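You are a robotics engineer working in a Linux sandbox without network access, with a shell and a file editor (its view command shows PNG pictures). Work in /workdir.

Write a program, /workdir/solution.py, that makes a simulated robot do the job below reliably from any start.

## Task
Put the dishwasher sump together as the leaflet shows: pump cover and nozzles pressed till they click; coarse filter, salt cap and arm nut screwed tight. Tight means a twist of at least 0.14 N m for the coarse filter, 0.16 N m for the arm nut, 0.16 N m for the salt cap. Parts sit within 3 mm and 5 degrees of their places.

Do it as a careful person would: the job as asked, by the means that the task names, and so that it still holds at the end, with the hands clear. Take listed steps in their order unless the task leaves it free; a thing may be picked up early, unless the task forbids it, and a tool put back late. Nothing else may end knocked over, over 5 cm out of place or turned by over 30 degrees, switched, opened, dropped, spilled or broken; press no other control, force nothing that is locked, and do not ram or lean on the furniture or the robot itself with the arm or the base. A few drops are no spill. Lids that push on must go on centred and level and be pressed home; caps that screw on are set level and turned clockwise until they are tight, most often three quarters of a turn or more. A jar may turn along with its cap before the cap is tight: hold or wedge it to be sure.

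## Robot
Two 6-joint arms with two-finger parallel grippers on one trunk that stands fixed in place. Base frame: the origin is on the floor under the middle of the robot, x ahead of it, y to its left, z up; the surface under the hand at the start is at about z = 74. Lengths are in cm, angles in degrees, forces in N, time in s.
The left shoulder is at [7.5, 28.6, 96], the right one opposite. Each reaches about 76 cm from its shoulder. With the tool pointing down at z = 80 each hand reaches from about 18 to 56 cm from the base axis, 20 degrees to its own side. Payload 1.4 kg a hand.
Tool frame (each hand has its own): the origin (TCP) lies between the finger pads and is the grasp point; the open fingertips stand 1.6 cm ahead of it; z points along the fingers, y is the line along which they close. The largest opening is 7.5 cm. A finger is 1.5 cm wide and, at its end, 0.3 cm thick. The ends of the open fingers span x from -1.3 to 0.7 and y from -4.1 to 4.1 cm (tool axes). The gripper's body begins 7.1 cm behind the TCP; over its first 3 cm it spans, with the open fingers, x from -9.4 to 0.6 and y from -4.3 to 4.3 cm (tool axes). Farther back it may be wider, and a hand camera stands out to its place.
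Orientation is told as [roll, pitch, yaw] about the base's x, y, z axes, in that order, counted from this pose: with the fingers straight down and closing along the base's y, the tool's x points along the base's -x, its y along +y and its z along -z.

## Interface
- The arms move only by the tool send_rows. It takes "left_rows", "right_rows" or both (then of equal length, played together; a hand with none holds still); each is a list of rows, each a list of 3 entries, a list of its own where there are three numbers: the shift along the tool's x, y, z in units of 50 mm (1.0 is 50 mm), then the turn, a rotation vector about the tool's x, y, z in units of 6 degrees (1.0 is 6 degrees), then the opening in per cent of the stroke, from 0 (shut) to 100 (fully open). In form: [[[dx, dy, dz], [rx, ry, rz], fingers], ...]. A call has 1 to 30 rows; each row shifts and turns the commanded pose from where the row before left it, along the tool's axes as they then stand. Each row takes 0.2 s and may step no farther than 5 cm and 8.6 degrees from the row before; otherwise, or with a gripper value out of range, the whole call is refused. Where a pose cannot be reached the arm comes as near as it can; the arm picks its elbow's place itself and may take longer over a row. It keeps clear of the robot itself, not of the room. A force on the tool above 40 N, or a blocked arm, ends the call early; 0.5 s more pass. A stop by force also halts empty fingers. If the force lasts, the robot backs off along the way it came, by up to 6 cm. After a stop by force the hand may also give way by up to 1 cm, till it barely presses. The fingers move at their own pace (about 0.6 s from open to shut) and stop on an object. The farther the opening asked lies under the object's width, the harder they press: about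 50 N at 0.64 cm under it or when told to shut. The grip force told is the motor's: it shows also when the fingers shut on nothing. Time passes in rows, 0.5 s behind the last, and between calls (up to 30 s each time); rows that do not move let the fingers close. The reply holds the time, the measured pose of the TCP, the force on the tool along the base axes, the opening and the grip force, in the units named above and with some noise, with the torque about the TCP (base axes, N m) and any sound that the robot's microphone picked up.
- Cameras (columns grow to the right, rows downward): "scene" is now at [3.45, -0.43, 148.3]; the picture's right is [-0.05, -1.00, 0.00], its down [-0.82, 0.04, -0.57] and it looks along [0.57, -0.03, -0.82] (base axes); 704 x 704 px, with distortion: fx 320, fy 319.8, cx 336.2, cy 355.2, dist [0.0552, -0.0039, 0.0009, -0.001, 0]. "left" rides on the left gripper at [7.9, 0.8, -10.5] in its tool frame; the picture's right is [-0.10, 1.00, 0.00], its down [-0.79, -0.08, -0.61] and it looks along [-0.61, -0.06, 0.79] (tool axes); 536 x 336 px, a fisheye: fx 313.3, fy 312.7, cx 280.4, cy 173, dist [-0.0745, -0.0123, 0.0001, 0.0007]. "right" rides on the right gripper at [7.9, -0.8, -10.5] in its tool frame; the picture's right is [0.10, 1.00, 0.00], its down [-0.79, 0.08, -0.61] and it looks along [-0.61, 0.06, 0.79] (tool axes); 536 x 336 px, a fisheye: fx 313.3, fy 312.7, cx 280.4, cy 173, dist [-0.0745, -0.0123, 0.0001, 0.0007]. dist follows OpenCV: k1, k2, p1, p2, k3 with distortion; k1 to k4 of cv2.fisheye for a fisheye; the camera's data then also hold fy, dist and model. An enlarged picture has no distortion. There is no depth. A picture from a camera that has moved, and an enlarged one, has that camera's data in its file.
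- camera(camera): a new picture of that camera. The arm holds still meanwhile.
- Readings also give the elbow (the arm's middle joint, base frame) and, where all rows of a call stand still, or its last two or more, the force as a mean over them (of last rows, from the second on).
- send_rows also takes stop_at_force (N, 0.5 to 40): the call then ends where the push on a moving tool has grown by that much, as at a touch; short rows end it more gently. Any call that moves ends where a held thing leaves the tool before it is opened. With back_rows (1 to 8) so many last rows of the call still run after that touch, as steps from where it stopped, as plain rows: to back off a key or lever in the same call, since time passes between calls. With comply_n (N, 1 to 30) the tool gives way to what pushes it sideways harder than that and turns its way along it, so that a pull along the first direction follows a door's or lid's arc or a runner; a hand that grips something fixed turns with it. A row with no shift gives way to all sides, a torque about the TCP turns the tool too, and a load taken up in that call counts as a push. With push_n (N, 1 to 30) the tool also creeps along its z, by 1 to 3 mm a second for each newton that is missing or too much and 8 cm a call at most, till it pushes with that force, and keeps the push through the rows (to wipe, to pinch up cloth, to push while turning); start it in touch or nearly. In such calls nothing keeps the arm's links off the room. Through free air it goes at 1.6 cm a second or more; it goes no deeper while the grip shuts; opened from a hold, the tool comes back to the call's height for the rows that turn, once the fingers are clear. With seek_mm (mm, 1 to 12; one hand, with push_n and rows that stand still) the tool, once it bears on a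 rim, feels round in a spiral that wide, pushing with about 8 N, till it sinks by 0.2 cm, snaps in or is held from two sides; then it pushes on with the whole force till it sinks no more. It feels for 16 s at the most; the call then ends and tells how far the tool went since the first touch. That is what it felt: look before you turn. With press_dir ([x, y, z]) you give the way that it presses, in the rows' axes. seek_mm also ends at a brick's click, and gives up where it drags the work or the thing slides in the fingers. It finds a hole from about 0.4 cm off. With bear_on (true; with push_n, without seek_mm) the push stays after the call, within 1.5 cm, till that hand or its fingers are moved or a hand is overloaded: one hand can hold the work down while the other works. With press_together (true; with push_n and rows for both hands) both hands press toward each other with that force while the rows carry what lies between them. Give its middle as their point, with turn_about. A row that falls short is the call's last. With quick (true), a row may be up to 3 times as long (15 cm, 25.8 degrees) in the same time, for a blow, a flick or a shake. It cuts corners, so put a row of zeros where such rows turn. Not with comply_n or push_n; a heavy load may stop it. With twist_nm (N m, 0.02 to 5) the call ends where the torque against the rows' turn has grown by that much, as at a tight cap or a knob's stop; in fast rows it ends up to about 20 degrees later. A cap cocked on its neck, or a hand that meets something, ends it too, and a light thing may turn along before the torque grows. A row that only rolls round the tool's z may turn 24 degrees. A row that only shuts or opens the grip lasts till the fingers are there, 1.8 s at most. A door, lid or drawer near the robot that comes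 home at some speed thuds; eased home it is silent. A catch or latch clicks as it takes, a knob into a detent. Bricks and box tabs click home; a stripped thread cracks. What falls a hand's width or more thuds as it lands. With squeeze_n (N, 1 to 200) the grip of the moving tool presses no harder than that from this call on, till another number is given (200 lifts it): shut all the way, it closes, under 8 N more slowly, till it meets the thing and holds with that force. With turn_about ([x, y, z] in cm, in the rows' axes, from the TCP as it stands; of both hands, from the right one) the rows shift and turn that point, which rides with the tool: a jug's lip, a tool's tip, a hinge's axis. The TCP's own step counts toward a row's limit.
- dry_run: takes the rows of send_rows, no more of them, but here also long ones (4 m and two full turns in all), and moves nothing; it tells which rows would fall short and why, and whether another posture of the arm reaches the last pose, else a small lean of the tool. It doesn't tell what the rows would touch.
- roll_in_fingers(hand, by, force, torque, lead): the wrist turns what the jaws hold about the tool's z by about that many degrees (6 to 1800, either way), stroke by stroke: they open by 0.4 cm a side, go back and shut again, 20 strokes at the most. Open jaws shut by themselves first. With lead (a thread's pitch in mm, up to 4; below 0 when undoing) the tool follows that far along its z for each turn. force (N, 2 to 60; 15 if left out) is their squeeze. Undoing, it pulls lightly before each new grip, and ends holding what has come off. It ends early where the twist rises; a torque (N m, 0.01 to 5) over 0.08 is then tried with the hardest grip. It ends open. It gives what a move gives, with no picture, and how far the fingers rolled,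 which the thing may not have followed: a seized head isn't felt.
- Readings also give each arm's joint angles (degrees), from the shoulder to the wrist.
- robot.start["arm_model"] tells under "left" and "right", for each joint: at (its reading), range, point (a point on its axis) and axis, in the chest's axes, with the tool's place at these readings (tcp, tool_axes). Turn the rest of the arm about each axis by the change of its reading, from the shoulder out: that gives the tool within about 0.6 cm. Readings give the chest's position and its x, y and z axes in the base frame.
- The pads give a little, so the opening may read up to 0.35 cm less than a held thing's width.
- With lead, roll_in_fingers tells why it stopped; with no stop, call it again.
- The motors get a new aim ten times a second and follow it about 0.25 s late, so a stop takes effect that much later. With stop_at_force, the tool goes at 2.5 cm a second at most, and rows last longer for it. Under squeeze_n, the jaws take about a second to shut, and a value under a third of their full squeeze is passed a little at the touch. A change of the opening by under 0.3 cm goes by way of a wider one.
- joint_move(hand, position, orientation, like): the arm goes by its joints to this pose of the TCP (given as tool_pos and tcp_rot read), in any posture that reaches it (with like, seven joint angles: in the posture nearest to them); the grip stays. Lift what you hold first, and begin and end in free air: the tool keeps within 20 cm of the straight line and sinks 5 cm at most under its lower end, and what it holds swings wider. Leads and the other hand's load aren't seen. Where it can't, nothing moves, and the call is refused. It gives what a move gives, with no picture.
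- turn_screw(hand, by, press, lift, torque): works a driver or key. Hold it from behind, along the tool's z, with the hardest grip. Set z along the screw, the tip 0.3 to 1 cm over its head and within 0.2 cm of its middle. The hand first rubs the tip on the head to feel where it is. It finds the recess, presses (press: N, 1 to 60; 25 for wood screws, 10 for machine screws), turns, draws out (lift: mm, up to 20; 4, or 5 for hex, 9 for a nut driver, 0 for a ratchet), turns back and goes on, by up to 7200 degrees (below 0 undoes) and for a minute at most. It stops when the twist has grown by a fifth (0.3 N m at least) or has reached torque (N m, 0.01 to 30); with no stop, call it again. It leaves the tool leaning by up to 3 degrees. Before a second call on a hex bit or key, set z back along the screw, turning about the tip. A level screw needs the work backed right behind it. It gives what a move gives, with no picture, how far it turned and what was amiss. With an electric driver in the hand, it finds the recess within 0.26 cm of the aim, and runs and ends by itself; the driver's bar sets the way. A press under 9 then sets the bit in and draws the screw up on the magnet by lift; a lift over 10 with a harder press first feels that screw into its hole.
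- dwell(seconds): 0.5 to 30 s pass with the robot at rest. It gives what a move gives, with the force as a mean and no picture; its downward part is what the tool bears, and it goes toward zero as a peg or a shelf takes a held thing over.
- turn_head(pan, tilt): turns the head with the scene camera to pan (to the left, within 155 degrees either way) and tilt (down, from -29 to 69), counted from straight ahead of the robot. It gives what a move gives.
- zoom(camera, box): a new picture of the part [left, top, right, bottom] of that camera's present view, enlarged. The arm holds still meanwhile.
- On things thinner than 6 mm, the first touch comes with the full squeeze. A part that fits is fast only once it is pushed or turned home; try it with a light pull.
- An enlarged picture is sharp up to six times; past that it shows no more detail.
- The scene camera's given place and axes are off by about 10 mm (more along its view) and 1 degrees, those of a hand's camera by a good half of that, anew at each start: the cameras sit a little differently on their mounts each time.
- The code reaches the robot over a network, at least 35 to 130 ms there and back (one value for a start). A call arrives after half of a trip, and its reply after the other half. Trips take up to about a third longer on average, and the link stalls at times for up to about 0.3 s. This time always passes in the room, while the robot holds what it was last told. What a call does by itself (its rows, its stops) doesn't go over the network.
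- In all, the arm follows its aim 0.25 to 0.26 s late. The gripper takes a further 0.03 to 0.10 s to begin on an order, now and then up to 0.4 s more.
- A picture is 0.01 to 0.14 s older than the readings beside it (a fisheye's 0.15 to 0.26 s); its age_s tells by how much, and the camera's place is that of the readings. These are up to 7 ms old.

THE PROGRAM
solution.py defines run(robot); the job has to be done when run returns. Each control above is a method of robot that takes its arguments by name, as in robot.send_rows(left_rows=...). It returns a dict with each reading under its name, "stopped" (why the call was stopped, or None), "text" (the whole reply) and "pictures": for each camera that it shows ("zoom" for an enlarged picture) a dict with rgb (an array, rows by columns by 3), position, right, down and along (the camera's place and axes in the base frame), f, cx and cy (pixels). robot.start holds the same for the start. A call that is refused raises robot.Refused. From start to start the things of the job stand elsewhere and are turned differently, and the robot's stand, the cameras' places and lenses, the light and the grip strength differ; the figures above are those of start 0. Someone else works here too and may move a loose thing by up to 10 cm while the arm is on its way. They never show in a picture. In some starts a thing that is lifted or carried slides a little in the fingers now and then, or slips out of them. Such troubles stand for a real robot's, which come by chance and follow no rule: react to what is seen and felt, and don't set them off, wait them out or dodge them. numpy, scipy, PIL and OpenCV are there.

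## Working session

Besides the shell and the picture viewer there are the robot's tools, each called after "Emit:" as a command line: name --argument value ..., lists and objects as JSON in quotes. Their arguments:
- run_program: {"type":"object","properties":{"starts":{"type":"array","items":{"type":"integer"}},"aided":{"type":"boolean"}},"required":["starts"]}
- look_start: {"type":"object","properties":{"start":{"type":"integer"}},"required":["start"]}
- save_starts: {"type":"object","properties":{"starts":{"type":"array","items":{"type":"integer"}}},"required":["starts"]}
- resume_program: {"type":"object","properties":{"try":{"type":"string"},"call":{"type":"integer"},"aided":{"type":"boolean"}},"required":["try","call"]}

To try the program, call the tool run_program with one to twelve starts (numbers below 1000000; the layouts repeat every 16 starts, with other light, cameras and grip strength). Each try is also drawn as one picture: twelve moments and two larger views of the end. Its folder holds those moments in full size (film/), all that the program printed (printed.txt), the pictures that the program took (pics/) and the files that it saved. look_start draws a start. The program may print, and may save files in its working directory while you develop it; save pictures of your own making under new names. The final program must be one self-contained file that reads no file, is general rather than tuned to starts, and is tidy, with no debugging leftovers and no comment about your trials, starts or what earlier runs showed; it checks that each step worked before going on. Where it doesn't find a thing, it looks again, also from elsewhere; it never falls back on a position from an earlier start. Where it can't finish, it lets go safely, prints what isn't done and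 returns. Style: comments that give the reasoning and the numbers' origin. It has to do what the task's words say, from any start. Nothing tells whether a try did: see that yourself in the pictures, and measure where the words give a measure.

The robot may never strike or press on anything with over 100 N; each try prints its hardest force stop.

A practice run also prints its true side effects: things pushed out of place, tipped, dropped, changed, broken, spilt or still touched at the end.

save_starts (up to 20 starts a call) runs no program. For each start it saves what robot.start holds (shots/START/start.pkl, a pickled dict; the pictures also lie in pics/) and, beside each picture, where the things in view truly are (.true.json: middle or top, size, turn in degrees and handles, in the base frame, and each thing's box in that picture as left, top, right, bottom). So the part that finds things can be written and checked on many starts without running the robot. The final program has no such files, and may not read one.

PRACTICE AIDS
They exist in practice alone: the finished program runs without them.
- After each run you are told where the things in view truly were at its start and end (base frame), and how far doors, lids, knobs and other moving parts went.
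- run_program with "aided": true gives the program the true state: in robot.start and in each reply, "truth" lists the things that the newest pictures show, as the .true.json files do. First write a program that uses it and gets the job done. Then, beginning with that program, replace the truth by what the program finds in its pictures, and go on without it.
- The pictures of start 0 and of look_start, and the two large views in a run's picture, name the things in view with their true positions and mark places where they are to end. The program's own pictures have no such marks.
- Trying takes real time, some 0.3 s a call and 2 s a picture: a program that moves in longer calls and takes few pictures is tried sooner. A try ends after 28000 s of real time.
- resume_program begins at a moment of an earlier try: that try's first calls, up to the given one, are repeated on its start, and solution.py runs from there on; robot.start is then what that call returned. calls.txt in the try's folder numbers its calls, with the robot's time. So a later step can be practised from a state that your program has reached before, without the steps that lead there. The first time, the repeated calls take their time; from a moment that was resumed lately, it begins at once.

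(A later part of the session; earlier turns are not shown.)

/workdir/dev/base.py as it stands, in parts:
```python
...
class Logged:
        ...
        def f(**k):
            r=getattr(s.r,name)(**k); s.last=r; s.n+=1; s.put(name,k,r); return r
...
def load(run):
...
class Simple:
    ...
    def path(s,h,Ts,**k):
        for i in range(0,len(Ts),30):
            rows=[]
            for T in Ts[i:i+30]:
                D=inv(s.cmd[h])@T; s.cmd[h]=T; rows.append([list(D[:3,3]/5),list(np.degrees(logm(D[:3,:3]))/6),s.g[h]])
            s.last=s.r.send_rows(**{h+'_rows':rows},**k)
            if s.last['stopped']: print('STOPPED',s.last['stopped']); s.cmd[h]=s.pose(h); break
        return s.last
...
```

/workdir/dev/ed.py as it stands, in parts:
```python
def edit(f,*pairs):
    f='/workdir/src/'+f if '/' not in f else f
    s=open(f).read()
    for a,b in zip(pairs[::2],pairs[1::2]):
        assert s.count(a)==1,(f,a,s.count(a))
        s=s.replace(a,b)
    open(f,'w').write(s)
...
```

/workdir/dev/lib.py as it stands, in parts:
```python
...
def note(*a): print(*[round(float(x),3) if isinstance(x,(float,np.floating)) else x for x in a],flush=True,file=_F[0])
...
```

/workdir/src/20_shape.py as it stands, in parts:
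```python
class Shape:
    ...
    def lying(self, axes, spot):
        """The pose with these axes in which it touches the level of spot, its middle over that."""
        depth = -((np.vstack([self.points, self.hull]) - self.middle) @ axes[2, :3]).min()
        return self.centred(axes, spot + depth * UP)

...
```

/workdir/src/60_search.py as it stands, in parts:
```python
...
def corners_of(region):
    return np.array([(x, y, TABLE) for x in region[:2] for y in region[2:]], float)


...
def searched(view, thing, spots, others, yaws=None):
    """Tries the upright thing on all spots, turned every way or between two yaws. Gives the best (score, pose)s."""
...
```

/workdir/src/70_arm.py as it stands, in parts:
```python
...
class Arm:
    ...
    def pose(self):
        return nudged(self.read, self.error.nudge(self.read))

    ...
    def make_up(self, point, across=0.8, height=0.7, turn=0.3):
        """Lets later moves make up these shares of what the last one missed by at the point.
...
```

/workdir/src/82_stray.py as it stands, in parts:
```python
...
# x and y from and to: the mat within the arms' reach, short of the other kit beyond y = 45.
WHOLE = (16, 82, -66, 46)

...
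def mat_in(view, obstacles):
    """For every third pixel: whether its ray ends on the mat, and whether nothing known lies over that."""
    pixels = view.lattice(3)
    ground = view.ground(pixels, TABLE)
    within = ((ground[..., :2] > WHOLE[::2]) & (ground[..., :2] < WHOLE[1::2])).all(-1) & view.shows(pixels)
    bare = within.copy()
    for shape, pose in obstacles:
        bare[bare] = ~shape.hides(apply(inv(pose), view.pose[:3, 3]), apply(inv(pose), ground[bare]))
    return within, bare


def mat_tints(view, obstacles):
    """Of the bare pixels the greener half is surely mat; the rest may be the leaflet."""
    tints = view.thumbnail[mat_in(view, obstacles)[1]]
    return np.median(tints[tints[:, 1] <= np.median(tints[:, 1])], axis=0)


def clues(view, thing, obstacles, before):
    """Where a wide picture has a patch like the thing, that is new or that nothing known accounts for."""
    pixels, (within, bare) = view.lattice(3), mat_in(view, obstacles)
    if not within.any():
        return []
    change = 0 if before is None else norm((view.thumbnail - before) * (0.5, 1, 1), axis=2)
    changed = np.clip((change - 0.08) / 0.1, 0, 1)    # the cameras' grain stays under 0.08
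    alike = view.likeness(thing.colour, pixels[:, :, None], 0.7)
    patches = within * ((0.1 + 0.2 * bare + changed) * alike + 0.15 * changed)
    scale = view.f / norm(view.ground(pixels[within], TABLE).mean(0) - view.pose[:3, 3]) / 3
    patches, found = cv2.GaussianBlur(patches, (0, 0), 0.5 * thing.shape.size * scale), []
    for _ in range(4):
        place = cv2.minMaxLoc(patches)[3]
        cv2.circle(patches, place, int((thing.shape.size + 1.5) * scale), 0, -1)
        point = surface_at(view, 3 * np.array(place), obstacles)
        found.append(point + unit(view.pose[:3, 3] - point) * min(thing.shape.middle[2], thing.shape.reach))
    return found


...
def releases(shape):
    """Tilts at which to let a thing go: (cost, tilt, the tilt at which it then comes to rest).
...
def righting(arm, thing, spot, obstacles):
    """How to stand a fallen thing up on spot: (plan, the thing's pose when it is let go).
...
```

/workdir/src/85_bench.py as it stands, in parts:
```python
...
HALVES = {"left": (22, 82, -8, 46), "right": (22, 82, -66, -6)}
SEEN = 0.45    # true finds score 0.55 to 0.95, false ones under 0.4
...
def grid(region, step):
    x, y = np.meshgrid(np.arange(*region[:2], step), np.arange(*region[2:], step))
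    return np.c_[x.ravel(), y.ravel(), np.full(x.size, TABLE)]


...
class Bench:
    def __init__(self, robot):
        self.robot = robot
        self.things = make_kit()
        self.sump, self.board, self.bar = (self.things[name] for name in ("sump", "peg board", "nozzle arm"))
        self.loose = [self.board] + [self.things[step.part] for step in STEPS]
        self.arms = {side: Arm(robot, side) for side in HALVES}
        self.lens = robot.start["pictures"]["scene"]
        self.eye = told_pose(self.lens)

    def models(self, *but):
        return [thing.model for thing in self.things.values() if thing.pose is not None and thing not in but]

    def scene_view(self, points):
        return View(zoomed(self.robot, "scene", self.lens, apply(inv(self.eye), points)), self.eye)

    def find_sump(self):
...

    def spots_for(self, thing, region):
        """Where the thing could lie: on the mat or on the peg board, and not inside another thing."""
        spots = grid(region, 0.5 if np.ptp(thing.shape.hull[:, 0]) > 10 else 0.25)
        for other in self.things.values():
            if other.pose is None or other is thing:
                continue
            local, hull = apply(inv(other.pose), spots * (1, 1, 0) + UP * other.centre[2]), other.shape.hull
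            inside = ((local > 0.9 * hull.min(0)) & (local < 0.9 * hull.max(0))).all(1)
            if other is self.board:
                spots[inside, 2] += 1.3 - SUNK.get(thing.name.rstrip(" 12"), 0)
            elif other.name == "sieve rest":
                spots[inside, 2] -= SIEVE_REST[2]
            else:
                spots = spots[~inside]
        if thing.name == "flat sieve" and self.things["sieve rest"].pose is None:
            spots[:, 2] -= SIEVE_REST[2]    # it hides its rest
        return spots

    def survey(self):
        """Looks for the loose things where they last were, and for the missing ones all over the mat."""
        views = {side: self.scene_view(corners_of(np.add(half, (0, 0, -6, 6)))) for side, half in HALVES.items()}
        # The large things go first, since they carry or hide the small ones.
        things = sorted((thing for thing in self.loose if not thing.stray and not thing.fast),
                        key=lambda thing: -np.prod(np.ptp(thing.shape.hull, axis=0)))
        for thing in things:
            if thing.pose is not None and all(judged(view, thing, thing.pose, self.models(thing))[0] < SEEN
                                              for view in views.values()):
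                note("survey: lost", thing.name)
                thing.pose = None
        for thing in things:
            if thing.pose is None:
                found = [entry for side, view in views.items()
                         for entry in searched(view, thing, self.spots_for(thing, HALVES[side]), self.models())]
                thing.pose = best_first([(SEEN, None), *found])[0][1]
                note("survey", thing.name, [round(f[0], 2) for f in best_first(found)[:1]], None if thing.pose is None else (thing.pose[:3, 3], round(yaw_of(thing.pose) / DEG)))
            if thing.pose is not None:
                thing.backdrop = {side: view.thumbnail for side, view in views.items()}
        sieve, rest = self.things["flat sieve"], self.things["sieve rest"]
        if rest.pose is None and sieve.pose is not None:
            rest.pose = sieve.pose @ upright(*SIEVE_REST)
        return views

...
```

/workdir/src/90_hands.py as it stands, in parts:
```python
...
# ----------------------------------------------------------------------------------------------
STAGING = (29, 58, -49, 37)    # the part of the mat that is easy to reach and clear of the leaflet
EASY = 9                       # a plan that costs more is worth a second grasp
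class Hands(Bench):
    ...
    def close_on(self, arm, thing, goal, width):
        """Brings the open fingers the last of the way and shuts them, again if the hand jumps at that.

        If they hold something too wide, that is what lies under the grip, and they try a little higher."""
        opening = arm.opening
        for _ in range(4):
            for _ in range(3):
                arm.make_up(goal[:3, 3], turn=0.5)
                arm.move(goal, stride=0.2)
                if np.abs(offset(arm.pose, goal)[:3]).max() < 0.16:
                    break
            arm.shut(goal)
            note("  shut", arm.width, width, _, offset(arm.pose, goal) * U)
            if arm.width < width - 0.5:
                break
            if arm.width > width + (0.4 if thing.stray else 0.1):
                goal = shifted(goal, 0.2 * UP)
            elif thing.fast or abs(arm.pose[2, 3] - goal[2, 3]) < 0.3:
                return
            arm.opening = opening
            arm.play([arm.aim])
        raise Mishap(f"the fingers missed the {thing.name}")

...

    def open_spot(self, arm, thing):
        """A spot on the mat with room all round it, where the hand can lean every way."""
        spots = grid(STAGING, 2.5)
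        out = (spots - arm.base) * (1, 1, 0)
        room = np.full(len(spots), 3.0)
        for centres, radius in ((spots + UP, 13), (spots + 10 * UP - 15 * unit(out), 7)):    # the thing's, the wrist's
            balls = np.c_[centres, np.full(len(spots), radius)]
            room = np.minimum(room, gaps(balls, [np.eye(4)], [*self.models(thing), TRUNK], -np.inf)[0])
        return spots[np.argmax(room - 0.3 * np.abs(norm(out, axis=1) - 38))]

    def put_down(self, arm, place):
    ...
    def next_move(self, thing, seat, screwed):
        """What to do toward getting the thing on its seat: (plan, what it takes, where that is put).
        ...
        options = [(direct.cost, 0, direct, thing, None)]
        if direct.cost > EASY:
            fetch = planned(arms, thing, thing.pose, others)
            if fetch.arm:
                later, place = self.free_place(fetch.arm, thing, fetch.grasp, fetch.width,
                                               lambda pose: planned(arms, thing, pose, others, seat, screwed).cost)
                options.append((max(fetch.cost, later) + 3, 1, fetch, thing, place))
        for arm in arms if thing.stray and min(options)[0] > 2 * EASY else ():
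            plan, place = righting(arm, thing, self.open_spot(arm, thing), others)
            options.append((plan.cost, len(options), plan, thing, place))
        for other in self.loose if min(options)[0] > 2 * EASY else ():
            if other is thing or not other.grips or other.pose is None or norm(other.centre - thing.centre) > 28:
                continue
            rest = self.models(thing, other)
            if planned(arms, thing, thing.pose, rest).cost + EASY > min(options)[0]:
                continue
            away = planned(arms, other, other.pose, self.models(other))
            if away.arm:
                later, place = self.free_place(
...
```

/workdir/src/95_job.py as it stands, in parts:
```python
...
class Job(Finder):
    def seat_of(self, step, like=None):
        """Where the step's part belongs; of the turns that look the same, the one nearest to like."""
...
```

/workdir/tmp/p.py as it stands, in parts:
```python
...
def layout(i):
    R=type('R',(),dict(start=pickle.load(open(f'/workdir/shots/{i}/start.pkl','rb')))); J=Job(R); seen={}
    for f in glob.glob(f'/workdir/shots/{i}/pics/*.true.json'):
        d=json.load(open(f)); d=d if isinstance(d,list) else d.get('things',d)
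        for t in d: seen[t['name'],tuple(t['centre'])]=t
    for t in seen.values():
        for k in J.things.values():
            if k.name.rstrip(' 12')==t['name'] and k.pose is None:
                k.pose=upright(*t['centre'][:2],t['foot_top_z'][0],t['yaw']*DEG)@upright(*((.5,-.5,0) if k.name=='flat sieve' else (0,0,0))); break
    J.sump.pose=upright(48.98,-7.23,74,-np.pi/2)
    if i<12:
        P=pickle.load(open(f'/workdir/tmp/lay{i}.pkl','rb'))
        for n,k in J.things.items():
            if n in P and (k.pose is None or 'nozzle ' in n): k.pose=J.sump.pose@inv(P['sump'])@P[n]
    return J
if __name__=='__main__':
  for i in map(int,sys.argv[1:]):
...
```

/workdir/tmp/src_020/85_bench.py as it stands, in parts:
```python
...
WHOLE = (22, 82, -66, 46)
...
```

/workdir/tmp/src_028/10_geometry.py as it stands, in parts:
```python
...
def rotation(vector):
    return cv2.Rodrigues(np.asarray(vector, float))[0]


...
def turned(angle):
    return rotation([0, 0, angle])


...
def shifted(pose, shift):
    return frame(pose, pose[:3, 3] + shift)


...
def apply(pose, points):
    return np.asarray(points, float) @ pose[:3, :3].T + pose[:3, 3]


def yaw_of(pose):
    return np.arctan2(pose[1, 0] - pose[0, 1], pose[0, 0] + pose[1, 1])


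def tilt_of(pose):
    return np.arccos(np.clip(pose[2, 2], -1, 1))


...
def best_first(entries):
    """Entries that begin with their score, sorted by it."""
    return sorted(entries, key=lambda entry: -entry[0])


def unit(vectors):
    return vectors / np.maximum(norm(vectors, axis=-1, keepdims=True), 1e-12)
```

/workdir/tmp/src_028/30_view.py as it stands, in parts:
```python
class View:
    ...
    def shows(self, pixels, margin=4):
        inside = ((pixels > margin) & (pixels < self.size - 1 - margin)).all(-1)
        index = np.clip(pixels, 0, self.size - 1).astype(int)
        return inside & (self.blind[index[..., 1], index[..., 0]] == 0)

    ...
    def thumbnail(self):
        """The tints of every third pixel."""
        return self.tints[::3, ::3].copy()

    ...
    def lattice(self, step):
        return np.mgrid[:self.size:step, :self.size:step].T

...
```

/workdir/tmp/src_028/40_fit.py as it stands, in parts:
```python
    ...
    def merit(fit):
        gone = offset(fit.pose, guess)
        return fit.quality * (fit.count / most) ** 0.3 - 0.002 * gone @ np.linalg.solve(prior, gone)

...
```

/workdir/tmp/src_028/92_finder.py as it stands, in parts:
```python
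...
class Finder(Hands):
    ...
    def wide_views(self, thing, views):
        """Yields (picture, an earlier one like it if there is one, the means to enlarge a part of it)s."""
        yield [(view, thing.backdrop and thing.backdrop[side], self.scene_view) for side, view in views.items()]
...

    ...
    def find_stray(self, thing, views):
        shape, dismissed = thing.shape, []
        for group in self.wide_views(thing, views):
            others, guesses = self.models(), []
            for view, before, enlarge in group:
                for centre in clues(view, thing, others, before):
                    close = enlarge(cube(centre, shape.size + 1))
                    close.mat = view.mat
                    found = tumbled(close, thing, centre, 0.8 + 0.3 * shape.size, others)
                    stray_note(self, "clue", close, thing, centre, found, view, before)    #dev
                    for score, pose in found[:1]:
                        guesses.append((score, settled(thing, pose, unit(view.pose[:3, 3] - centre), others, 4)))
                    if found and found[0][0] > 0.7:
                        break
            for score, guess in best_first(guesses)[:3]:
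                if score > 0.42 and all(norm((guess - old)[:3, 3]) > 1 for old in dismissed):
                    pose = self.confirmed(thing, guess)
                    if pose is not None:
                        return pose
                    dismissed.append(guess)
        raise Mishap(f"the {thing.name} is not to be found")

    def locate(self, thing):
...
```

```bash
cd /workdir && cat src/95_job.py
```

```text
# ----------------------------------------------------------------------------------------------
# Fitting the parts.
# ----------------------------------------------------------------------------------------------
# The task asks for 0.14 and 0.16 N m. The joints' friction blurs the reading by up to 0.1 N m,
# and the threads bear more than the fingers can pass on, so about twice that is safe both ways.
TIGHT = 0.3
ATTEMPTS = 8
# Where to aim, time after time, when a part comes down on a rim. The chamfers catch about 0.15 cm.
ASIDE = 0.15 * np.array([(0, 0, 0), (0, 0, 0), (1, 0, 0), (-1, 0, 0), (0, 1, 0), (0, -1, 0), (0, 0, 0)])


class Job(Finder):
    def seat_of(self, step, like=None):
        """Where the step's part belongs; of the turns that look the same, the one nearest to like."""
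        mate, period = self.things[step.mate].pose, self.things[step.part].period
        seat = upright(*apply(mate, step.place), yaw_of(mate))
        if like is None:
            return seat
        astray = wrapped(yaw_of(like) - yaw_of(seat), period) if period and not step.thread else 0
        return upright(*seat[:3, 3], yaw_of(like) - astray)

    def outward(self, step):
        """For a nozzle, the way from the spindle to its hole; for other parts zero."""
        if step.mate != self.bar.name:
            return np.zeros(3)
        return np.sign(step.place[0]) * turned(yaw_of(self.bar.pose))[:, 0]

    def pressed_seat(self, step, like):
        """The nozzle arm has play: it tips by 3.3 degrees under a nozzle, which has to lean with it."""
        return nudged(self.seat_of(step, like), np.r_[0, 0, 0, 3.3 * DEG * np.cross(UP, self.outward(step))])

    def align(self, arm, step):
        """Looks afresh at the load and at what it goes on to. Gives the seat."""
        view = self.sight_load(arm)
        slide = offset(inv(arm.hold), arm.grasp)
        if norm(slide[:3]) > 0.9 or slide[2] < -0.35 or norm(slide[3:5]) > 12 * DEG:
            raise Mishap(f"the {step.part} has slid too far in the fingers")
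        if step.mate == self.bar.name:
            self.sight_bar(arm, view)
        elif not self.sight_sump(arm, view):
            raise Mishap("the sump is not seen past the fingers")
        return self.pressed_seat(step, arm.held)

    def enter(self, arm, seat, gate, outward):
        """Down to a rim and a little past it.

        A nozzle that touches its hole first kicks the nozzle arm aside. So it lands farther out,
        where it tips and pins the arm, and slides in from there."""
        landing = shifted(seat, 0.7 * outward)
        for above in (0.5, 0.25):
            self.sink(arm, landing, gate + above)
        if norm((arm.held - landing)[:2, 3]) > 0.1:
            self.sink(arm, landing, gate + 0.1)
        height = self.sink(arm, landing, max(gate - 0.5, 0))
        if outward.any() and height > gate - 0.15:
            self.sink(arm, landing, gate - 0.5)
        for _ in range(4):
            if (arm.held - seat)[:3, 3] @ outward < 0.15:
                break
            self.sink(arm, shifted(seat, -0.1 * outward), gate - 0.4)

    def passes(self, arm, seat, gate, step):
        """Whether the load drops past a rim, by itself or after a light rub.

        A rim under 0.5 cm high is lost in the doubt of the readings, and is left to the last look."""
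        def under(limit):
            if any(step.hole):    # caught off its middle, it tips in the fingers and does not stop the hand
                self.sight_load(arm)
            note("   hole", apply(arm.held, step.hole)[2] - seat[2, 3])
            return apply(arm.held, step.hole)[2] - seat[2, 3] < limit

        if under(gate - 0.35):
            return True
        self.sink(arm, seat, max(gate - 0.6, -0.1))
        if under(gate - 0.35):
            return True
        # The soft wrist takes up most of the rub, which shifts the load by about 0.2 cm only.
        self.bear(arm, seat, 1.2 if any(step.hole) else 2, min(0.9, gate / 2))
        return under(max(gate - 0.35, 0.5))

    def land(self, arm, seat):
        """The last of the way down. Each time that the load falls short, the arm leans on it more."""
        if arm.held[2, 3] - seat[2, 3] > 0.9:
            self.sink(arm, seat, 0.6)
            if self.sink(arm, seat, 0.3) > 1.2:
                raise Mishap(f"the {arm.load.name} sticks on its way down")
        for _ in range(3):
            if self.sink(arm, seat, -0.15) < 0.12:
                break

    def clicks(self, arm, seat):
        """Presses ever harder until the click is heard; these catches give at 4 to 12 N."""
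        for push in (3, 6, 9, 12, 15):
            if "snap" in arm.heard or "click" in arm.heard or norm((arm.held - seat)[:2, 3]) > 0.6:
                break
            arm.make_up(seat[:3, 3], 0.6, 0, 0.5)
            self.bear(arm, seat, push, 0.35 if push == 3 else 0)
        return "snap" in arm.heard or "click" in arm.heard

    def swing(self, arm, axis, angle, pace=5 * DEG, **options):
        """Turns the load about an upright axis by pace a row. Gives whether a twist ended that."""
        held = arm.held
        angles = np.linspace(0, angle, int(abs(angle) / pace) + 2)[1:]
        return arm.move(*[upright(*axis[:2], held[2, 3], yaw_of(held) + part) @ inv(arm.hold) for part in angles],
                        **options)

    def catches(self, arm, seat, step):
        """Starts a thread with a first stroke under light pressure, and tries it with a light pull."""
        if self.bear(arm, seat, 3, 0.35) > step.gates[-1] - 0.1:
            return False
        for _ in range(3):
            arm.make_up(seat[:3, 3], 0.5, 0, 0.5)
            if self.swing(arm, seat[:3, 3], -FIRST_STROKE / 3, 2 * DEG, push=4, twist_nm=TIGHT):
                self.swing(arm, seat[:3, 3], wrapped(yaw_of(seat) - yaw_of(arm.held)) + 5 * DEG)    # cocked
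                return False
            note("   start", offset(arm.held, seat) * U, arm.twist)
        low = arm.held[2, 3] - seat[2, 3]
        arm.lag[2] = 0
        return self.bear(arm, self.seat_of(step, arm.held), -4) < low + 0.45

    def lower(self, arm, seat, step):
        """Takes the load down past each rim in turn, and at the last one gets it to click or catch."""
        self.travel(arm, shifted(seat, UP * (step.gates[0] + 2.6)) @ inv(arm.hold))
        seat, arm.heard = self.align(arm, step), ""
        for gate in step.gates:
            for aside in ASIDE:
                # In stages and always downward, so that the joints' friction keeps to one side.
                for above, turn in ((1.5, 0.8), (0.85, 0.5)):
                    if arm.held[2, 3] - seat[2, 3] > gate + above + 0.2:
                        self.sink(arm, seat, gate + above, turn)
                seat = frame(seat, self.align(arm, step)[:3, 3])
                target = shifted(seat, aside)
                self.enter(arm, target, gate, self.outward(step))
                if gate == step.gates[-1] and (step.clicks or step.thread):
                    arm.load.fast = self.clicks(arm, target) if step.clicks else self.catches(arm, target, step)
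                    if arm.load.fast:
                        break
                elif self.passes(arm, target, gate, step):
                    break
                note("  BLOCKED", gate, aside)
                arm.lag = np.zeros(6)
                arm.move(shifted(arm.pose, UP * 1.2), shifted(seat, UP * (gate + 1.8)) @ inv(arm.hold), stride=1.0)
            else:
                raise Mishap(f"the {step.part} does not go on")

    def regrip(self, arm, thing, pitch, start, look):
        """Lets go of a part on its thread, swings back to the yaw start and takes it again."""
        arm.release()
        grip, yaw = thing.grips[0], start - yaw_of(thing.pose)
        if thing.period:    # a rib is taken by its ends and by its sides in turn
            quarters = np.floor((yaw + 3 * DEG) / (np.pi / 2))
            arm.opening = grip.width + 3 * PLAY
            grip, yaw = thing.grips[0 if quarters % 2 else 1], quarters * np.pi / 2
            arm.play([arm.aim])
        back = wrapped(arm.yaw - yaw_of(thing.pose) - yaw)
        way = [thing.pose @ grasp(grip, pitch, yaw + part) for part in np.linspace(back, 0, int(abs(back) / 0.12) + 2)]
        arm.move(*[shifted(pose, UP * 0.2) for pose in way])
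        if look:
            self.sight_placed(arm, thing, doubt(0.05, 0.15, 0.3, 3))
            thing.pose = upright(*thing.pose[:3, 3], yaw_of(thing.pose))
        self.close_on(arm, thing, thing.pose @ grasp(grip, pitch, yaw), grip.width)
        thing.pose = upright(*thing.pose[:3, 3], arm.yaw - yaw)
        arm.load, arm.hold = thing, inv(arm.pose) @ thing.pose

    def screw(self, arm, step):
        """Stroke by stroke, until a fresh grip can turn the part no further with the twist TIGHT."""
        thing, seat = arm.load, self.seat_of(step)
        thing.pose = upright(*seat[:2, 3], np.clip(arm.held[2, 3], seat[2, 3], seat[2, 3] + step.thread), yaw_of(arm.held))
        pitch, start = stroke_for(arm, thing, self.models(thing))
        note("SCREW", pitch / DEG, start / DEG)
        tight = False
        for count in range(round(2 * step.thread / step.lead * 2 * np.pi / STROKE) + 3):
            self.regrip(arm, thing, pitch, start, look=count % 6 == 0)    # which keeps its height known
            angle = -25 * DEG if tight else wrapped(start - STROKE - arm.yaw)
            stopped = self.swing(arm, seat[:3, 3], angle, (1.5 if tight else 5) * DEG, twist_nm=TIGHT, squeeze_n=45)
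            gone = wrapped(yaw_of(thing.pose) - yaw_of(arm.held))
            note("  stroke", gone / DEG, arm.twist, arm.force, arm.width, truth(arm.reply, thing))
            height = max(thing.pose[2, 3] - step.lead * gone / (2 * np.pi), seat[2, 3])
            thing.pose = upright(*seat[:2, 3], height, yaw_of(arm.held))
            if tight and stopped:
                return
            tight = stopped
        raise Mishap(f"the {thing.name} does not get tight")

    def misfit(self, arm, step):
        """By how much the part is off its seat, as a share of the 3 mm and 5 degrees allowed."""
        thing = self.things[step.part]
        seat = self.seat_of(step, thing.pose)
        shift = thing.centre - apply(seat, thing.shape.middle)
        # Its distance is told by its size in the picture alone, which is unsure by about 0.02 cm.
        sight = thing.centre - (arm.pose @ arm.mount)[:3, 3]
        unsure = norm(sight) * 0.02 / thing.shape.size
        shift -= unit(sight) * np.clip(shift @ unit(sight), -unsure, unsure)
        turn = 0 if thing.shape.spheres else norm(offset(thing.pose, seat)[3:])
        note("SEATED", step.part, shift, offset(thing.pose, seat)[3:] / DEG, truth(self.robot.last, thing))
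        return max(norm(shift[:2]) / 0.3, abs(shift[2]) / 0.3, turn / (5 * DEG))

    def check(self, arm, step):
        """Looks, if need be from two places, whether the part sits as it should."""
        thing, seen = self.things[step.part], False
        for again in (False, True):
            if again:
                self.travel(arm, nudged(arm.pose, np.r_[turned(arm.yaw) @ (-1, 0, 2), 0, 0, 0]))
            if step.mate == self.bar.name:
                self.sight_bar(arm)
            if self.sight_placed(arm, thing, doubt(0.2, 0.3, 1.5, 3)):
                seen = True
                if self.misfit(arm, step) < 1:
                    return
        thing.stray = not (seen and thing.fast)
        raise Mishap(f"the {thing.name} does not sit right" if seen else f"the {thing.name} is not seen on its seat")

    def straighten(self):
        """Turns the nozzle arm along the sump, as the leaflet shows it."""
        bar, arm = self.bar, self.arms["right"]
        step = next(step for step in STEPS if step.part == bar.name)
        grips = [Grip(2.55, 0.4, RIB_SIDES, side * (INNER_HOLE + OUTER_HOLE) / 2) for side in (-1, 1)]
        for _ in range(7):
            self.take_turn(arm)
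            yaw = arm.bearing(bar.centre)
            self.travel(arm, frame(leaning(yaw, 22 * DEG), bar.centre + turned(yaw) @ (-4, 0, 9)))
            self.sight_bar(arm)
            seat = self.seat_of(step, bar.pose)
            angle = wrapped(yaw_of(seat) - yaw_of(bar.pose))
            note("STRAIGHT", angle / DEG)
            if abs(angle) < 2.5 * DEG:
                return
            plan = planned(self.arms.values(), bar, bar.pose, self.models(bar), grips=grips)
            self.take_hold(plan, bar)
            for _ in range(2):
                plan.arm.make_up(plan.arm.pose[:3, 3], height=0)
                self.swing(plan.arm, seat[:3, 3], np.clip(wrapped(yaw_of(seat) - yaw_of(plan.arm.held)), -0.2, 0.2), DEG)
            self.let_go(plan.arm)
            bar.tried = ()
        raise Mishap("the nozzle arm does not lie along the sump")

    def bring(self, step):
        """Gets the part into a hand that can seat it. Gives that arm and the seat, turned to suit it."""
        thing = self.things[step.part]
        for _ in range(6):
            plan, taken, place = self.next_move(thing, shifted(self.seat_of(step), UP * step.thread), step.thread > 0)
            self.pick(plan, taken)
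            if place is None:
                return plan.arm, self.seat_of(step, plan.seat)
            self.put_down(plan.arm, place)
            taken.tried = ()
            if taken.stray:
                self.locate(taken)
        raise Mishap(f"the {thing.name} cannot be taken so that it can be seated")

    def fit(self, step):
        thing = self.things[step.part]
        if step.mate == self.bar.name:
            self.straighten()
        self.locate(thing)
        thing.fast &= norm((thing.pose - self.seat_of(step))[:3, 3]) < 1.2
        if thing.fast:
            plan = planned(self.arms.values(), thing, thing.pose, self.models(thing))
            arm = plan.arm
            self.take_hold(plan, thing)
            thing.stray = False
            if step.clicks:
                self.bear(arm, self.pressed_seat(step, thing.pose), 9)
        else:
            arm, seat = self.bring(step)
            self.lower(arm, seat, step)
        if step.thread:
            self.screw(arm, step)
        elif not step.clicks:
            self.land(arm, self.seat_of(step, arm.held))
        self.let_go(arm)
        thing.pose = self.seat_of(step, thing.pose)
        self.check(arm, step)
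        self.loose.remove(thing)

    def set_aside(self, arm):
        """Puts down on the mat what the hand still carries, upright if it sits in the fingers so."""
        thing = arm.load
        arm.lag = np.zeros(6)
        self.lift(arm, 3)
        try:
            self.sight_load(arm)
            place = self.free_place(arm, thing, inv(arm.hold), arm.width)[1]
        except Mishap:
            thing.stray, place = True, None
        if arm.width < 0.2:
            thing.pose = arm.load = None
            return
        if place is None:
            spot = self.open_spot(arm, thing)
            place = thing.shape.lying(frame(leaning(arm.bearing(spot), 15 * DEG)) @ arm.hold, spot)
        self.put_down(arm, place)

    def clear_hands(self):
        """Leaves both hands empty and parked."""
        for arm in self.arms.values():
            if arm.load and not arm.load.fast and arm.load in self.loose:
                self.set_aside(arm)
            if arm.opening == 0:
                arm.release()
            self.park(arm)

    def begin(self):
        for arm in self.arms.values():
            self.park(arm)
            arm.find_mount()
        self.find_sump()

    def persist(self, task):
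        """Whether the task worked, at once or with cleared hands and a fresh look."""
        for attempt in range(ATTEMPTS):
            try:
                if attempt:
                    self.clear_hands()
                task()
                return True
            except (Mishap, self.robot.Refused) as trouble:
                print(f"Setback: {trouble}.")
                note("MISHAP", trouble, self.robot.n)
        return False

    def run(self):
        tasks = [("finding the sump", self.begin)]
        tasks += [(step.part, functools.partial(self.fit, step)) for step in STEPS]
        tasks.append(("laying the nozzle arm along the sump", self.straighten))
        tasks = tasks[-getattr(self, "left", 99):]    #dev
        while tasks and self.persist(tasks[0][1]):
            del tasks[0]
            self.left = len(tasks); checkpoint(self, tasks[0][0] if tasks else "end")    #dev
        self.persist(self.clear_hands)
        print("Not done: " + ", ".join(name for name, _ in tasks) if tasks else "The sump is put together.")


def run(robot):
    Job(robot).run()
```

```bash
cd /workdir && python - <<'E'
import sys; sys.path.insert(0,'dev')
from ed import *
edit('src/85_bench.py','''    def spots_for(self, thing, region):''','''    def find_leaflet(self):
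        """It stands behind the sump and faces the robot, and the hands have to keep off it."""
        leaflet, view = self.things["leaflet"], self.scene_view(corners_of(WHOLE))
        found = searched(view, leaflet, grid((64, 86, -34, 22), 0.5), [], (-125 * DEG, -55 * DEG))
        leaflet.pose = best_first([(SEEN, None), *found])[0][1]
        note("leaflet", [(round(f[0], 2), f[1][:2, 3].round(), round(yaw_of(f[1]) / DEG)) for f in found[:2]])

    def spots_for(self, thing, region):''')
edit('src/95_job.py','''        self.find_sump()
''','''        self.find_sump()
        self.find_leaflet()
''')
edit('tmp/p.py','''    return J
''','''    if not os.environ.get('NOLEAF'): J.things['leaflet'].pose=pickle.load(open('/workdir/tmp/leaflets.pkl','rb'))[i]
    return J
''')
E
nproc; (NOLEAF=1 python tmp/p.py 0 1 2 3 4 5 6 7 > tmp/o1 & NOLEAF=1 python tmp/p.py 8 9 10 11 12 13 14 15 > tmp/o2 & python tmp/p.py 0 1 2 3 4 5 6 7 > tmp/o3 & python tmp/p.py 8 9 10 11 12 13 14 15 >tmp/o4; wait); cat tmp/o1 tmp/o2 | sed 's/ [0-9.]*$//' > tmp/oa; cat tmp/o3 tmp/o4 | sed 's/ [0-9.]*$//' > tmp/ob; diff tmp/oa tmp/ob; cat tmp/ob | cut -c1-330
```

```text
2
0 bal:r5/21 imp:r2/27 cov:l2/27 sie:l3/27 fin:l3/33 coa:Fl6/45 coa:l2/30 [30. 10.] cap:Fr7/45 cap:r2/15 [14. 70.] rin:r4/18 arm:r2/30 nut:r2/21 [22. 70.] gre:r4/24 gre:r4/18 yel:r4/27 yel:r4/18
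-80 0.1 right; -40 0.7 right; -20 4.4 right; -5 3.1 right; 5 4.3 right; 20 6.1 left; 40 1.8 left; 1 bal:r5/21 imp:r3/27 cov:l2/27 sie:l1/27 fin:l3/27 coa:l3/30 [30. 10.] cap:Fr9/51 cap:r2/15 [14. 70.] rin:r4/18 arm:r2/27 nut:r2/21 [22. 70.] gre:r7/21 gre:r4/18 yel:r5/27 yel:r4/15
2 bal:r5/21 imp:r2/27 cov:l6/33 sie:l3/27 fin:l3/30 coa:l2/30 cap:r7/36 rin:r4/18 arm:r2/30 nut:r2/21 gre:r4/24 gre:r4/18 yel:r5/27 yel:r4/18
3 bal:r5/21 imp:r3/27 cov:Fl11/51 cov:l2/27 sie:l3/27 fin:l3/30 coa:l2/30 cap:Fr7/45 cap:r2/15 rin:r4/18 arm:r3/36 nut:r2/21 gre:r5/21 gre:r6/12 yel:r6/24 yel:r5/12
4 bal:r5/21 imp:r2/27 cov:l2/27 sie:l3/27 fin:l3/33 coa:l2/30 cap:Fr7/45 cap:r2/15 rin:r4/18 arm:r1/27 nut:r2/21 gre:r4/24 gre:r4/18 yel:r5/24 yel:r4/18
5 bal:r5/21 imp:r2/27 cov:Fl11/57 cov:l2/27 sie:l2/27 fin:l2/27 coa:Fl8/51 coa:l2/30 cap:Fr7/45 cap:r2/15 rin:r4/18 arm:r2/24 nut:r2/21 gre:r4/24 gre:r4/18 yel:r4/27 yel:r4/18
6 bal:r5/21 imp:r2/27 cov:l2/27 sie:l3/27 fin:l4/36 coa:l3/30 cap:r7/36 rin:r4/18 arm:r1/18 nut:r2/21 gre:r6/21 gre:r4/18 yel:r6/24 yel:r4/15
7 bal:r5/21 imp:r2/27 cov:l2/27 sie:l3/27 fin:l7/36 coa:l2/30 cap:r7/36 rin:r4/18 arm:r2/30 nut:r2/21 gre:r4/21 gre:r4/18 yel:r5/24 yel:r4/18
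8 bal:r5/21 imp:r2/27 cov:Fl10/54 cov:l2/27 sie:l3/27 fin:l8/36 coa:l2/30 cap:Fr8/48 cap:r2/15 rin:r4/18 arm:r2/27 nut:r2/21 gre:r4/21 gre:r5/15 yel:r6/24 yel:r4/15
9 bal:r5/21 imp:r2/27 cov:l7/36 sie:l3/27 fin:l4/36 coa:l2/30 cap:Fr8/48 cap:r2/15 rin:r4/18 arm:r2/27 nut:r2/21 gre:r5/21 gre:r4/18 yel:r6/24 yel:r4/18
10 bal:r5/21 imp:r2/27 cov:l2/30 sie:l3/27 fin:l6/36 coa:l4/36 cap:Fr14/54 cap:r2/15 rin:r4/18 arm:r1/21 nut:r2/21 gre:r4/24 gre:r4/15 yel:r6/24 yel:r4/18
11 bal:r5/21 imp:r4/27 cov:l3/27 sie:l3/30 fin:l4/36 coa:Fl5/45 coa:l2/30 cap:r2/21 rin:r4/18 arm:r2/30 nut:r2/21 gre:r4/24 gre:r7/12 yel:r5/24 yel:r4/12
12 bal:r5/21 imp:r2/27 cov:l5/36 sie:l2/27 fin:l3/30 coa:Fl11/57 coa:l2/30 cap:Fr10/51 cap:r2/15 rin:r4/18 arm:r2/24 nut:r2/21 gre:r4/24 gre:r4/18 yel:r4/27 yel:r4/18
13 bal:r5/21 imp:r2/27 cov:l2/27 sie:l2/27 fin:l6/36 coa:l2/30 cap:r5/36 rin:r4/18 arm:r2/30 nut:r2/21 gre:r4/24 gre:r4/18 yel:r5/27 yel:r4/18
14 bal:r4/21 imp:r3/27 cov:l2/27 sie:l3/27 fin:l2/27 coa:l4/36 cap:r4/33 rin:r2/18 arm:r1/21 nut:r1/21 gre:r4/21 gre:r2/18 yel:r3/27 yel:r2/15
15 bal:r4/21 imp:r2/27 cov:Fl7/45 cov:l2/27 sie:l3/24 fin:Fl6/45 fin:l2/27 coa:l2/30 cap:B(nozzle arm)r1/21 cap:Fr12/51 cap:r2/15 rin:r2/18 arm:r1/18 nut:r1/21 gre:r2/24 gre:r2/18 yel:r3/27 yel:r2/15
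```

```bash
cd /workdir && python - <<'E'
import sys; sys.path.insert(0,'dev')
from ed import *
edit('src/82_stray.py','WHOLE = (16, 82, -66, 46)','WHOLE = (20, 82, -66, 46)',
'''    """For every third pixel: whether its ray ends on the mat, and whether nothing known lies over that."""
    pixels = view.lattice(3)
    ground = view.ground(pixels, TABLE)
    within = ((ground[..., :2] > WHOLE[::2]) & (ground[..., :2] < WHOLE[1::2])).all(-1) & view.shows(pixels)
    bare = within.copy()
''','''    """For every third pixel: whether its ray gets to the mat past the obstacles."""
    pixels = view.lattice(3)
    ground = view.ground(pixels, TABLE)
    bare = ((ground[..., :2] > WHOLE[::2]) & (ground[..., :2] < WHOLE[1::2])).all(-1) & view.shows(pixels)
''','    return within, bare\n','    return bare\n',
'''    """Of the bare pixels the greener half is surely mat; the rest may be the leaflet."""
    tints = view.thumbnail[mat_in(view, obstacles)[1]]''','''    """Of the bare pixels the greener half is surely mat."""
    tints = view.thumbnail[mat_in(view, obstacles)]''',
'''def clues(view, thing, obstacles, before):
    """Where a wide picture has a patch like the thing, that is new or that nothing known accounts for."""
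    pixels, (within, bare) = view.lattice(3), mat_in(view, obstacles)
''','''def clues(view, thing, obstacles, decoys, before):
    """Where a wide picture has a patch like the thing, that is new or that nothing known accounts for."""
    pixels, within, bare = view.lattice(3), mat_in(view, decoys), mat_in(view, obstacles)
''')
edit('src/85_bench.py','''        self.arms = {side: Arm(robot, side) for side in HALVES}
''','''        self.decoys = []    # what bears pictures of the parts
        self.arms = {side: Arm(robot, side) for side in HALVES}
''','''        leaflet.pose = best_first([(SEEN, None), *found])[0][1]
''','''        if found and found[0][0] > SEEN:
            leaflet.pose = found[0][1]
            self.decoys = [leaflet.model]
''','''    def survey(self):''','''    def standing(self, thing, views):
        """The best (score, pose) of the upright thing in the pictures of the mat's halves."""
        return best_first([(0, None), *(entry for side, view in views.items() for entry in
                                        searched(view, thing, self.spots_for(thing, HALVES[side]), self.models()))])[0]

    def survey(self):''',
'''                found = [entry for side, view in views.items()
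                         for entry in searched(view, thing, self.spots_for(thing, HALVES[side]), self.models())]
                thing.pose = best_first([(SEEN, None), *found])[0][1]
                note("survey", thing.name, [round(f[0], 2) for f in best_first(found)[:1]], None''','''                score, pose = self.standing(thing, views)
                thing.pose = pose if score > SEEN else None
                note("survey", thing.name, score, None''')
edit('src/92_finder.py','''        shape, dismissed = thing.shape, []
        for group in self.wide_views(thing, views):
            others, guesses = self.models(), []
            for view, before, enlarge in group:
                for centre in clues(view, thing, others, before):''','''        shape, others, dismissed = thing.shape, self.models(), []
        guesses = [self.standing(thing, views)]    # it may have dropped back into its old place
        for group in self.wide_views(thing, views):
            for view, before, enlarge in group:
                for centre in clues(view, thing, others, self.decoys, before):''',
'''                    dismissed.append(guess)
''','''                    dismissed.append(guess)
            guesses = []
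''')
edit('src/90_hands.py','''        for _ in range(4):
            for _ in range(3):
                arm.make_up(goal''','''        for leeway in (0.3, 0.35, 0.42, 0.5):
            for _ in range(3):
                arm.make_up(goal''','''abs(arm.pose[2, 3] - goal[2, 3]) < 0.3:''','''abs(arm.pose[2, 3] - goal[2, 3]) < leeway:''',
'''    def open_spot(self, arm, thing):
        """A spot on the mat with room all round it, where the hand can lean every way."""''','''    def open_spots(self, arm, thing):
        """Yields the three spots on the mat that have most room and let the hand lean every way."""''',
'''        return spots[np.argmax(room - 0.3 * np.abs(norm(out, axis=1) - 38))]
''','''        merit = room - ((norm(out, axis=1) - 39) / 4) ** 2
        for _ in range(3):
            yield spots[merit.argmax()]
            merit[norm(spots - spots[merit.argmax()], axis=1) < 8] = -np.inf
''','''            plan, place = righting(arm, thing, self.open_spot(arm, thing), others)
            options.append((plan.cost, len(options), plan, thing, place))
''','''            for spot in self.open_spots(arm, thing):
                plan, place = righting(arm, thing, spot, others)
                options.append((plan.cost, len(options), plan, thing, place))
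''','STAGING = (29, 58, -49, 37) ','STAGING = (29, 58, -56.5, 37)')
edit('src/95_job.py','spot = self.open_spot(arm, thing)','spot = next(self.open_spots(arm, thing))')
E
grep -n "options\|PUT\|FOUND\|MISHAP\|CK" runs/031_start12/notes.txt | cut -c1-200 | tail -50; cat dev/drop.py; sed -n 40,80p dev/lib.py
```

```text
18:options [(np.float64(3.0), 'flat sieve')]
19:PICK flat sieve left 2.988 30.0 [42.08 25.23 75.44]
52:options [(np.float64(2.1), 'nozzle arm')]
53:PICK nozzle arm right 2.114 30.0 [ 61.54 -37.4   74.  ]
60:MISHAP the right arm fell short: stopped in row 4 (right hand): the held thing left the tool; the commanded pose is now the measured one 73
68:FOUND nozzle arm [ 61.52 -37.19  75.07] 0.0 [([59.0, -36.9, 75.0], [74.0, 76.0], 0, -90.0)]
69:options [(np.float64(1.3), 'nozzle arm')]
70:PICK nozzle arm right 1.304 24.0 [ 61.52 -37.19  74.07]
83:FOUND nozzle arm [ 59.66 -37.08  75.02] 0.0 [([58.0, -36.6, 75.0], [74.0, 76.0], 0, -92.0)]
84:options [(np.float64(0.9), 'nozzle arm')]
85:PICK nozzle arm right 0.939 21.0 [ 59.66 -37.08  74.02]
98:FOUND nozzle arm [ 56.3  -28.84  76.26] 163.023 [([54.7, -28.4, 76.2], [74.2, 78.3], 162, -33.0)]
99:options [(inf, 'nozzle arm'), (inf, 'nozzle arm'), (np.float64(81.5), 'nozzle arm')]
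100:PICK nozzle arm right 81.519 35.331 [ 56.44 -28.58  77.22]
105:PUT nozzle arm [ 29.16 -27.43  77.24] -170.0 109.0
107:MISHAP the right arm fell short: out of reach 163
109:PUT nozzle arm [ 29.22 -26.5   77.61] -7.469 167.012
122:FOUND nozzle arm [ 27.9  -27.06  75.09] 177.648 [([26.5, -26.0, 75.0], [74.0, 76.0], 180, 8.0)]
123:options [(inf, 'nozzle arm'), (inf, 'nozzle arm'), (np.float64(82.0), 'nozzle arm')]
124:PICK nozzle arm right 82.033 0.766 [ 27.94 -27.05  76.09]
129:PUT nozzle arm [ 28.68 -27.39  77.24] -20.0 109.0
131:MISHAP the right arm fell short: out of reach 199
133:PUT nozzle arm [ 28.79 -26.52  77.46] -175.092 167.897
148:FOUND nozzle arm [ 28.19 -27.    75.07] 177.624 [([26.8, -25.8, 75.0], [74.0, 76.0], 180, 8.0)]
149:options [(inf, 'nozzle arm'), (inf, 'nozzle arm'), (np.float64(82.0), 'nozzle arm')]
150:PICK nozzle arm right 82.019 0.819 [ 28.23 -26.98  76.07]
155:PUT nozzle arm [ 28.68 -27.39  77.24] 160.0 109.0
157:MISHAP the right arm fell short: out of reach 237
159:PUT nozzle arm [ 28.78 -26.54  77.6 ] 12.982 167.059
174:FOUND nozzle arm [ 28.28 -26.74  75.04] 177.909 [([26.9, -25.7, 75.0], [74.0, 76.0], 180, 8.0)]
175:options [(inf, 'nozzle arm'), (inf, 'nozzle arm'), (np.float64(82.0), 'nozzle arm')]
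176:PICK nozzle arm right 82.045 1.096 [ 28.31 -26.72  76.04]
181:PUT nozzle arm [ 28.68 -27.39  77.24] 160.0 109.0
183:MISHAP the right arm fell short: out of reach 275
185:PUT nozzle arm [ 28.79 -26.52  77.52] 2.726 167.565
import sys; sys.path.insert(0,'/workdir/dev')
from lib import *
import lib,traceback
N=['green nozzle 1','yellow nozzle 1','green nozzle 2','yellow nozzle 2']
SETS=[(0,['valve ball','pump impeller','pump cover']),(0,['pump impeller','pump cover','valve ball']),(1,['thrust ring','salt cap']),(1,['salt cap','thrust ring']),
      (1,['nozzle arm','arm nut','thrust ring']),(1,N[:2]),(1,N[1:3]),(1,['arm nut','nozzle arm','salt cap'])]
def run(robot,sets=SETS,reps=3,limit=1100):
    J=make(Job,robot); R=J.robot; lib.ATTEMPTS=4; lib.LOOKOUTS[:]=lib.LOOKOUTS[:6]
    key=lambda T:{t['name']:t['centre'] for t in T if 'nozzle' not in t['name'] and 'marker' not in t['name']}; me=key(robot.start['truth'])
    k=max(range(16),key=lambda i:sum(me.get(n)==c for n,c in key(json.load(open(f'/workdir/shots/{i}/pics/000_scene.true.json'))['things']).items()))
    rng=np.random.default_rng(int(time.time())+k); armed=[0]
    def send_rows(**kw):
        raw=Logged.__getattr__(R,'send_rows')
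        if not armed[0]: return raw(**kw)
        armed[0]=0; key=[x for x in kw if 'rows' in x][0]; rows=kw[key]; j=rng.integers(1,len(rows)); w=J.arms[key[:-5]].width
        raw(**{key:rows[:j]+[[a,b,min(100,(w+.8)/.075)] for a,b,_ in rows[j:j+2]]})
        return dict(raw(**{key:[[[0,0,0],[0,0,0],0]]}),stopped='DROP')
    R.__dict__['send_rows']=send_rows
    J.begin(); sieve,parts=sets[k%len(sets)]
    if sieve: J.persist(lambda:J.fit(STEPS[3]))
    so=J.seat_of
    J.seat_of=lambda step,like=None: so(step if step.mate=='sump' else step._replace(mate='sump',place=(SPINDLE[0]+step.place[0],SPINDLE[1],10.4)),like)
    for name in parts:
        step=next(s for s in STEPS if s.part==name); th=J.things[name]
        for i in range(reps+1):
            got=[]
            def task(): J.locate(th); got[:]=J.bring(step)
            n=R.n
            try: ok=J.persist(task)
            except Exception: traceback.print_exc(limit=-2); ok=False
            if not ok: print('FAILED',name,n,R.n); J.persist(J.clear_hands); break
            arm,seat=got; print('got',name,R.n-n,'tilt %d/%s'%(tilt_of(arm.held)/DEG,[t[2] for t in truth(R.last,th)]))
            if i==reps or time.time()-J.t0>limit: J.persist(J.clear_hands); break
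            armed[0]=1; th.tried=()
            try: J.travel(arm, shifted(seat, UP * (step.gates[0] + 2.6)) @ inv(arm.hold))
            except Mishap: pass
            th.pose=arm.held; P=th.pose; J.persist(J.clear_hands); R.camera(camera='scene'); Q,th.pose=th.pose,P
            T=[(t[0],t[2]) for t in truth(R.last,th)]; th.pose=Q; print('drop',R.n,*T); note('DROPPED',R.n,name,T)
        if time.time()-J.t0>limit: break
    if resume:
        d=pickle.load(open(glob.glob(f'/workdir/runs/{resume[0]}*/ck_{resume[1]}.pkl')[0],'rb')); R.n=resume[1]; J.eye,J.lens=d['eye'],d['lens']
        for n,p in d['things'].items(): J.things[n].pose=p
        J.loose=[J.things[n] for n in d['loose']]; J.left=len(d['loose'])
        for n in d['fast']: J.things[n].fast=True
        for h,a in J.arms.items():
            a.__dict__.update(d['arms'][h]); a.load=a.load and J.things[a.load]
    return J
def extra(r): return [l for l in r['text'].split('\n') if not l.startswith(('left_','right_','time_s','chest','head','left joints','right joints','stops so far'))]

def truth(r,thing):
    T=[t for t in r.get("truth",[]) if thing.name.startswith(t["name"])]
    if thing.pose is not None: T=sorted(T,key=lambda t:norm(t['centre']-thing.centre))[:1]
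    return [(t["centre"], t["foot_top_z"], t["tilt"], t["yaw"]) for t in T]

def packed(v): return v and dict(png=cv2.imencode('.png',v.rgb)[1],f=v.f,c=v.centre,pose=v.pose,blind=cv2.imencode('.png',v.blind)[1],mat=v.mat)
def stray_note(J,kind,v,thing,centre,found,wide=None,before=None):
    T=truth(J.robot.last,thing); T=sorted(T,key=lambda t:norm(t[0]-centre))[:1]
    note('  ',kind,J.robot.n,centre,*['%.2f%s%d'%(s,np.round(apply(p,thing.shape.middle),1),tilt_of(p)/DEG) for s,p in found[:3]],'true',[(t[0],t[2]) for t in T])
    im=draw(v,v.edges([(thing.shape,found[0][1])],J.models())[0]) if found else v.rgb[...,::-1]
    cv2.imwrite(f'stray_{J.robot.n:04d}_{kind}.jpg',im)
    with open('stray.pkl','ab') as f: pickle.dump(dict(n=J.robot.n,kind=kind,name=thing.name,view=packed(v),wide=packed(wide),before=before,centre=centre,found=found,truth=T,others={t.name:t.pose for t in J.things.values() if t.pose is not None}),f)
def strays(run):
    with open('/workdir/runs/'+run+'/stray.pkl','rb') as f:
        while True:
            try: yield pickle.load(f)
            except EOFError: return
def unpacked(d):
    v=viewof(d); v.mat=d['mat']; return v
```

```bash
cd /workdir && cat > tmp/t8.py <<'E'
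import sys; sys.path.insert(0,'/workdir/tmp')
from p import *
for i in map(int,sys.argv[1:]):
  J=layout(i)
  for s in STEPS:
    k=J.things[s.part]
    if s.part in('pump impeller','pump cover','coarse filter','salt cap','nozzle arm','arm nut','green nozzle 1'):
        home=k.pose
        at=np.array([36,-20,74.]) if home[1,3]<0 else np.array([45,13,74.])
        k.pose=k.shape.lying(rotation([np.pi,0,0])@turned(1.2),at); k.stray=True; o=[]; t=time.time()
        for r in range(5):
            try: p,w,place=J.next_move(k,shifted(J.seat_of(s),UP*s.thread),s.thread>0)
            except Mishap as e: o.append('NONE'); break
            o.append(f"{p.arm.side[0]}{p.cost:.0f}"+('' if place is None else f"->{w.name if w is not k else ''}{apply(place,w.shape.middle)[:2].round()}{tilt_of(place)/DEG:.0f}"))
            if place is None: break
            if w is k:
                ways=releases(k.shape); tl=tilt_of(place); rest=abs(min(ways,key=lambda x:abs(abs(x[1])-tl))[2])
                ax=unit(np.cross(UP,place[:3,2])+1e-9); k.pose=k.shape.lying(rotation((rest-tl)*ax)@place[:3,:3],np.array([*apply(place,k.shape.middle)[:2],74.])); k.stray=rest>0
            else: w.pose=place
        print(i,s.part,*o,round(time.time()-t,1),flush=True)
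    k.pose=J.seat_of(s); J.loose.remove(k)
E
(python tmp/t8.py 12 0 > tmp/o1 & python tmp/t8.py 5 10 > tmp/o2; wait; cat tmp/o1 tmp/o2)
```

```text
Still running in the background as job /tmp/bash_jobs.1000/9b9e407dd978 (pid 24475).
```

```bash
cd /workdir && cat tmp/o1 tmp/o2; ps aux | grep t8 | head
```

```text
12 pump impeller l26->[32. -2.]124 l13->[32.  8.]46 l2 32.7
12 pump cover l53->[52. 36.]156 l41->[52. 36.]48 l3 32.9
12 coarse filter r13->[ 29. -56.]106 r2->[ 29. -56.]0 r1 82.4
12 salt cap l17->[32. 11.]90 l13->[32. -4.]0 r2 25.1
12 nozzle arm l80->[52. 36.]109 l7->[49. 36.]0 l6 46.3
12 arm nut l21->[32. 11.]97 l7->[32. 11.]20 r2 42.7
12 green nozzle 1 r25->[ 29. -56.]105 r5->[ 39. -56.]5 r3 47.6
0 pump impeller l25->[46. 36.]124 l14->[46. 36.]31 l2 33.6
0 pump cover l54->[52. 36.]156 l40->[52. 36.]48 l2 23.7
0 coarse filter r13->[ 29. -56.]106 r2->[ 29. -56.]0 r1 87.1
0 salt cap l18->[34.  8.]90 l11->[32. -4.]0 r2 18.2
0 nozzle arm l80->[52. 36.]109 l7->[49. 34.]0 l6 35.5
0 arm nut l21->[34.  8.]97 l6->[34.  8.]20 r2 40.3
5 pump impeller l26->[32. -2.]124 l13->[32.  8.]46 l2 36.1
5 pump cover l53->[52. 36.]156 l40->[52. 36.]48 l3 26.4
5 coarse filter r13->[ 29. -56.]106 r2->[ 29. -56.]0 r1 95.6
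5 salt cap l18->[32.  8.]90 l11->[32. -4.]0 r2 18.7
5 nozzle arm l80->[52. 36.]109 l7->[49. 34.]0 l6 29.1
5 arm nut l21->[32.  8.]97 l6->[32.  8.]20 r2 30.7
5 green nozzle 1 r25->[ 29. -56.]105 r6->[32.  1.]5 r3 36.3
10 pump impeller l26->[32. -2.]124 l13->[29.  8.]46 l2 27.4
10 pump cover l53->[52. 36.]156 l40->[52. 36.]48 l2 19.7
10 coarse filter r13->[ 29. -56.]106 r2->[ 29. -56.]0 r1 72.0
10 salt cap l18->[32.  8.]90 l12->[32. -4.]0 r2 18.2
10 nozzle arm l80->[52. 36.]109 l7->[49. 36.]0 l6 32.6
10 arm nut l21->[32.  8.]97 l6->[32.  8.]20 r2 31.7
10 green nozzle 1 r25->[ 29. -56.]105 r5->[ 39. -56.]5 r3 37.5
agent    24502  0.0  0.0   4320  2656 ?        S    03:03   0:00 grep t8
```

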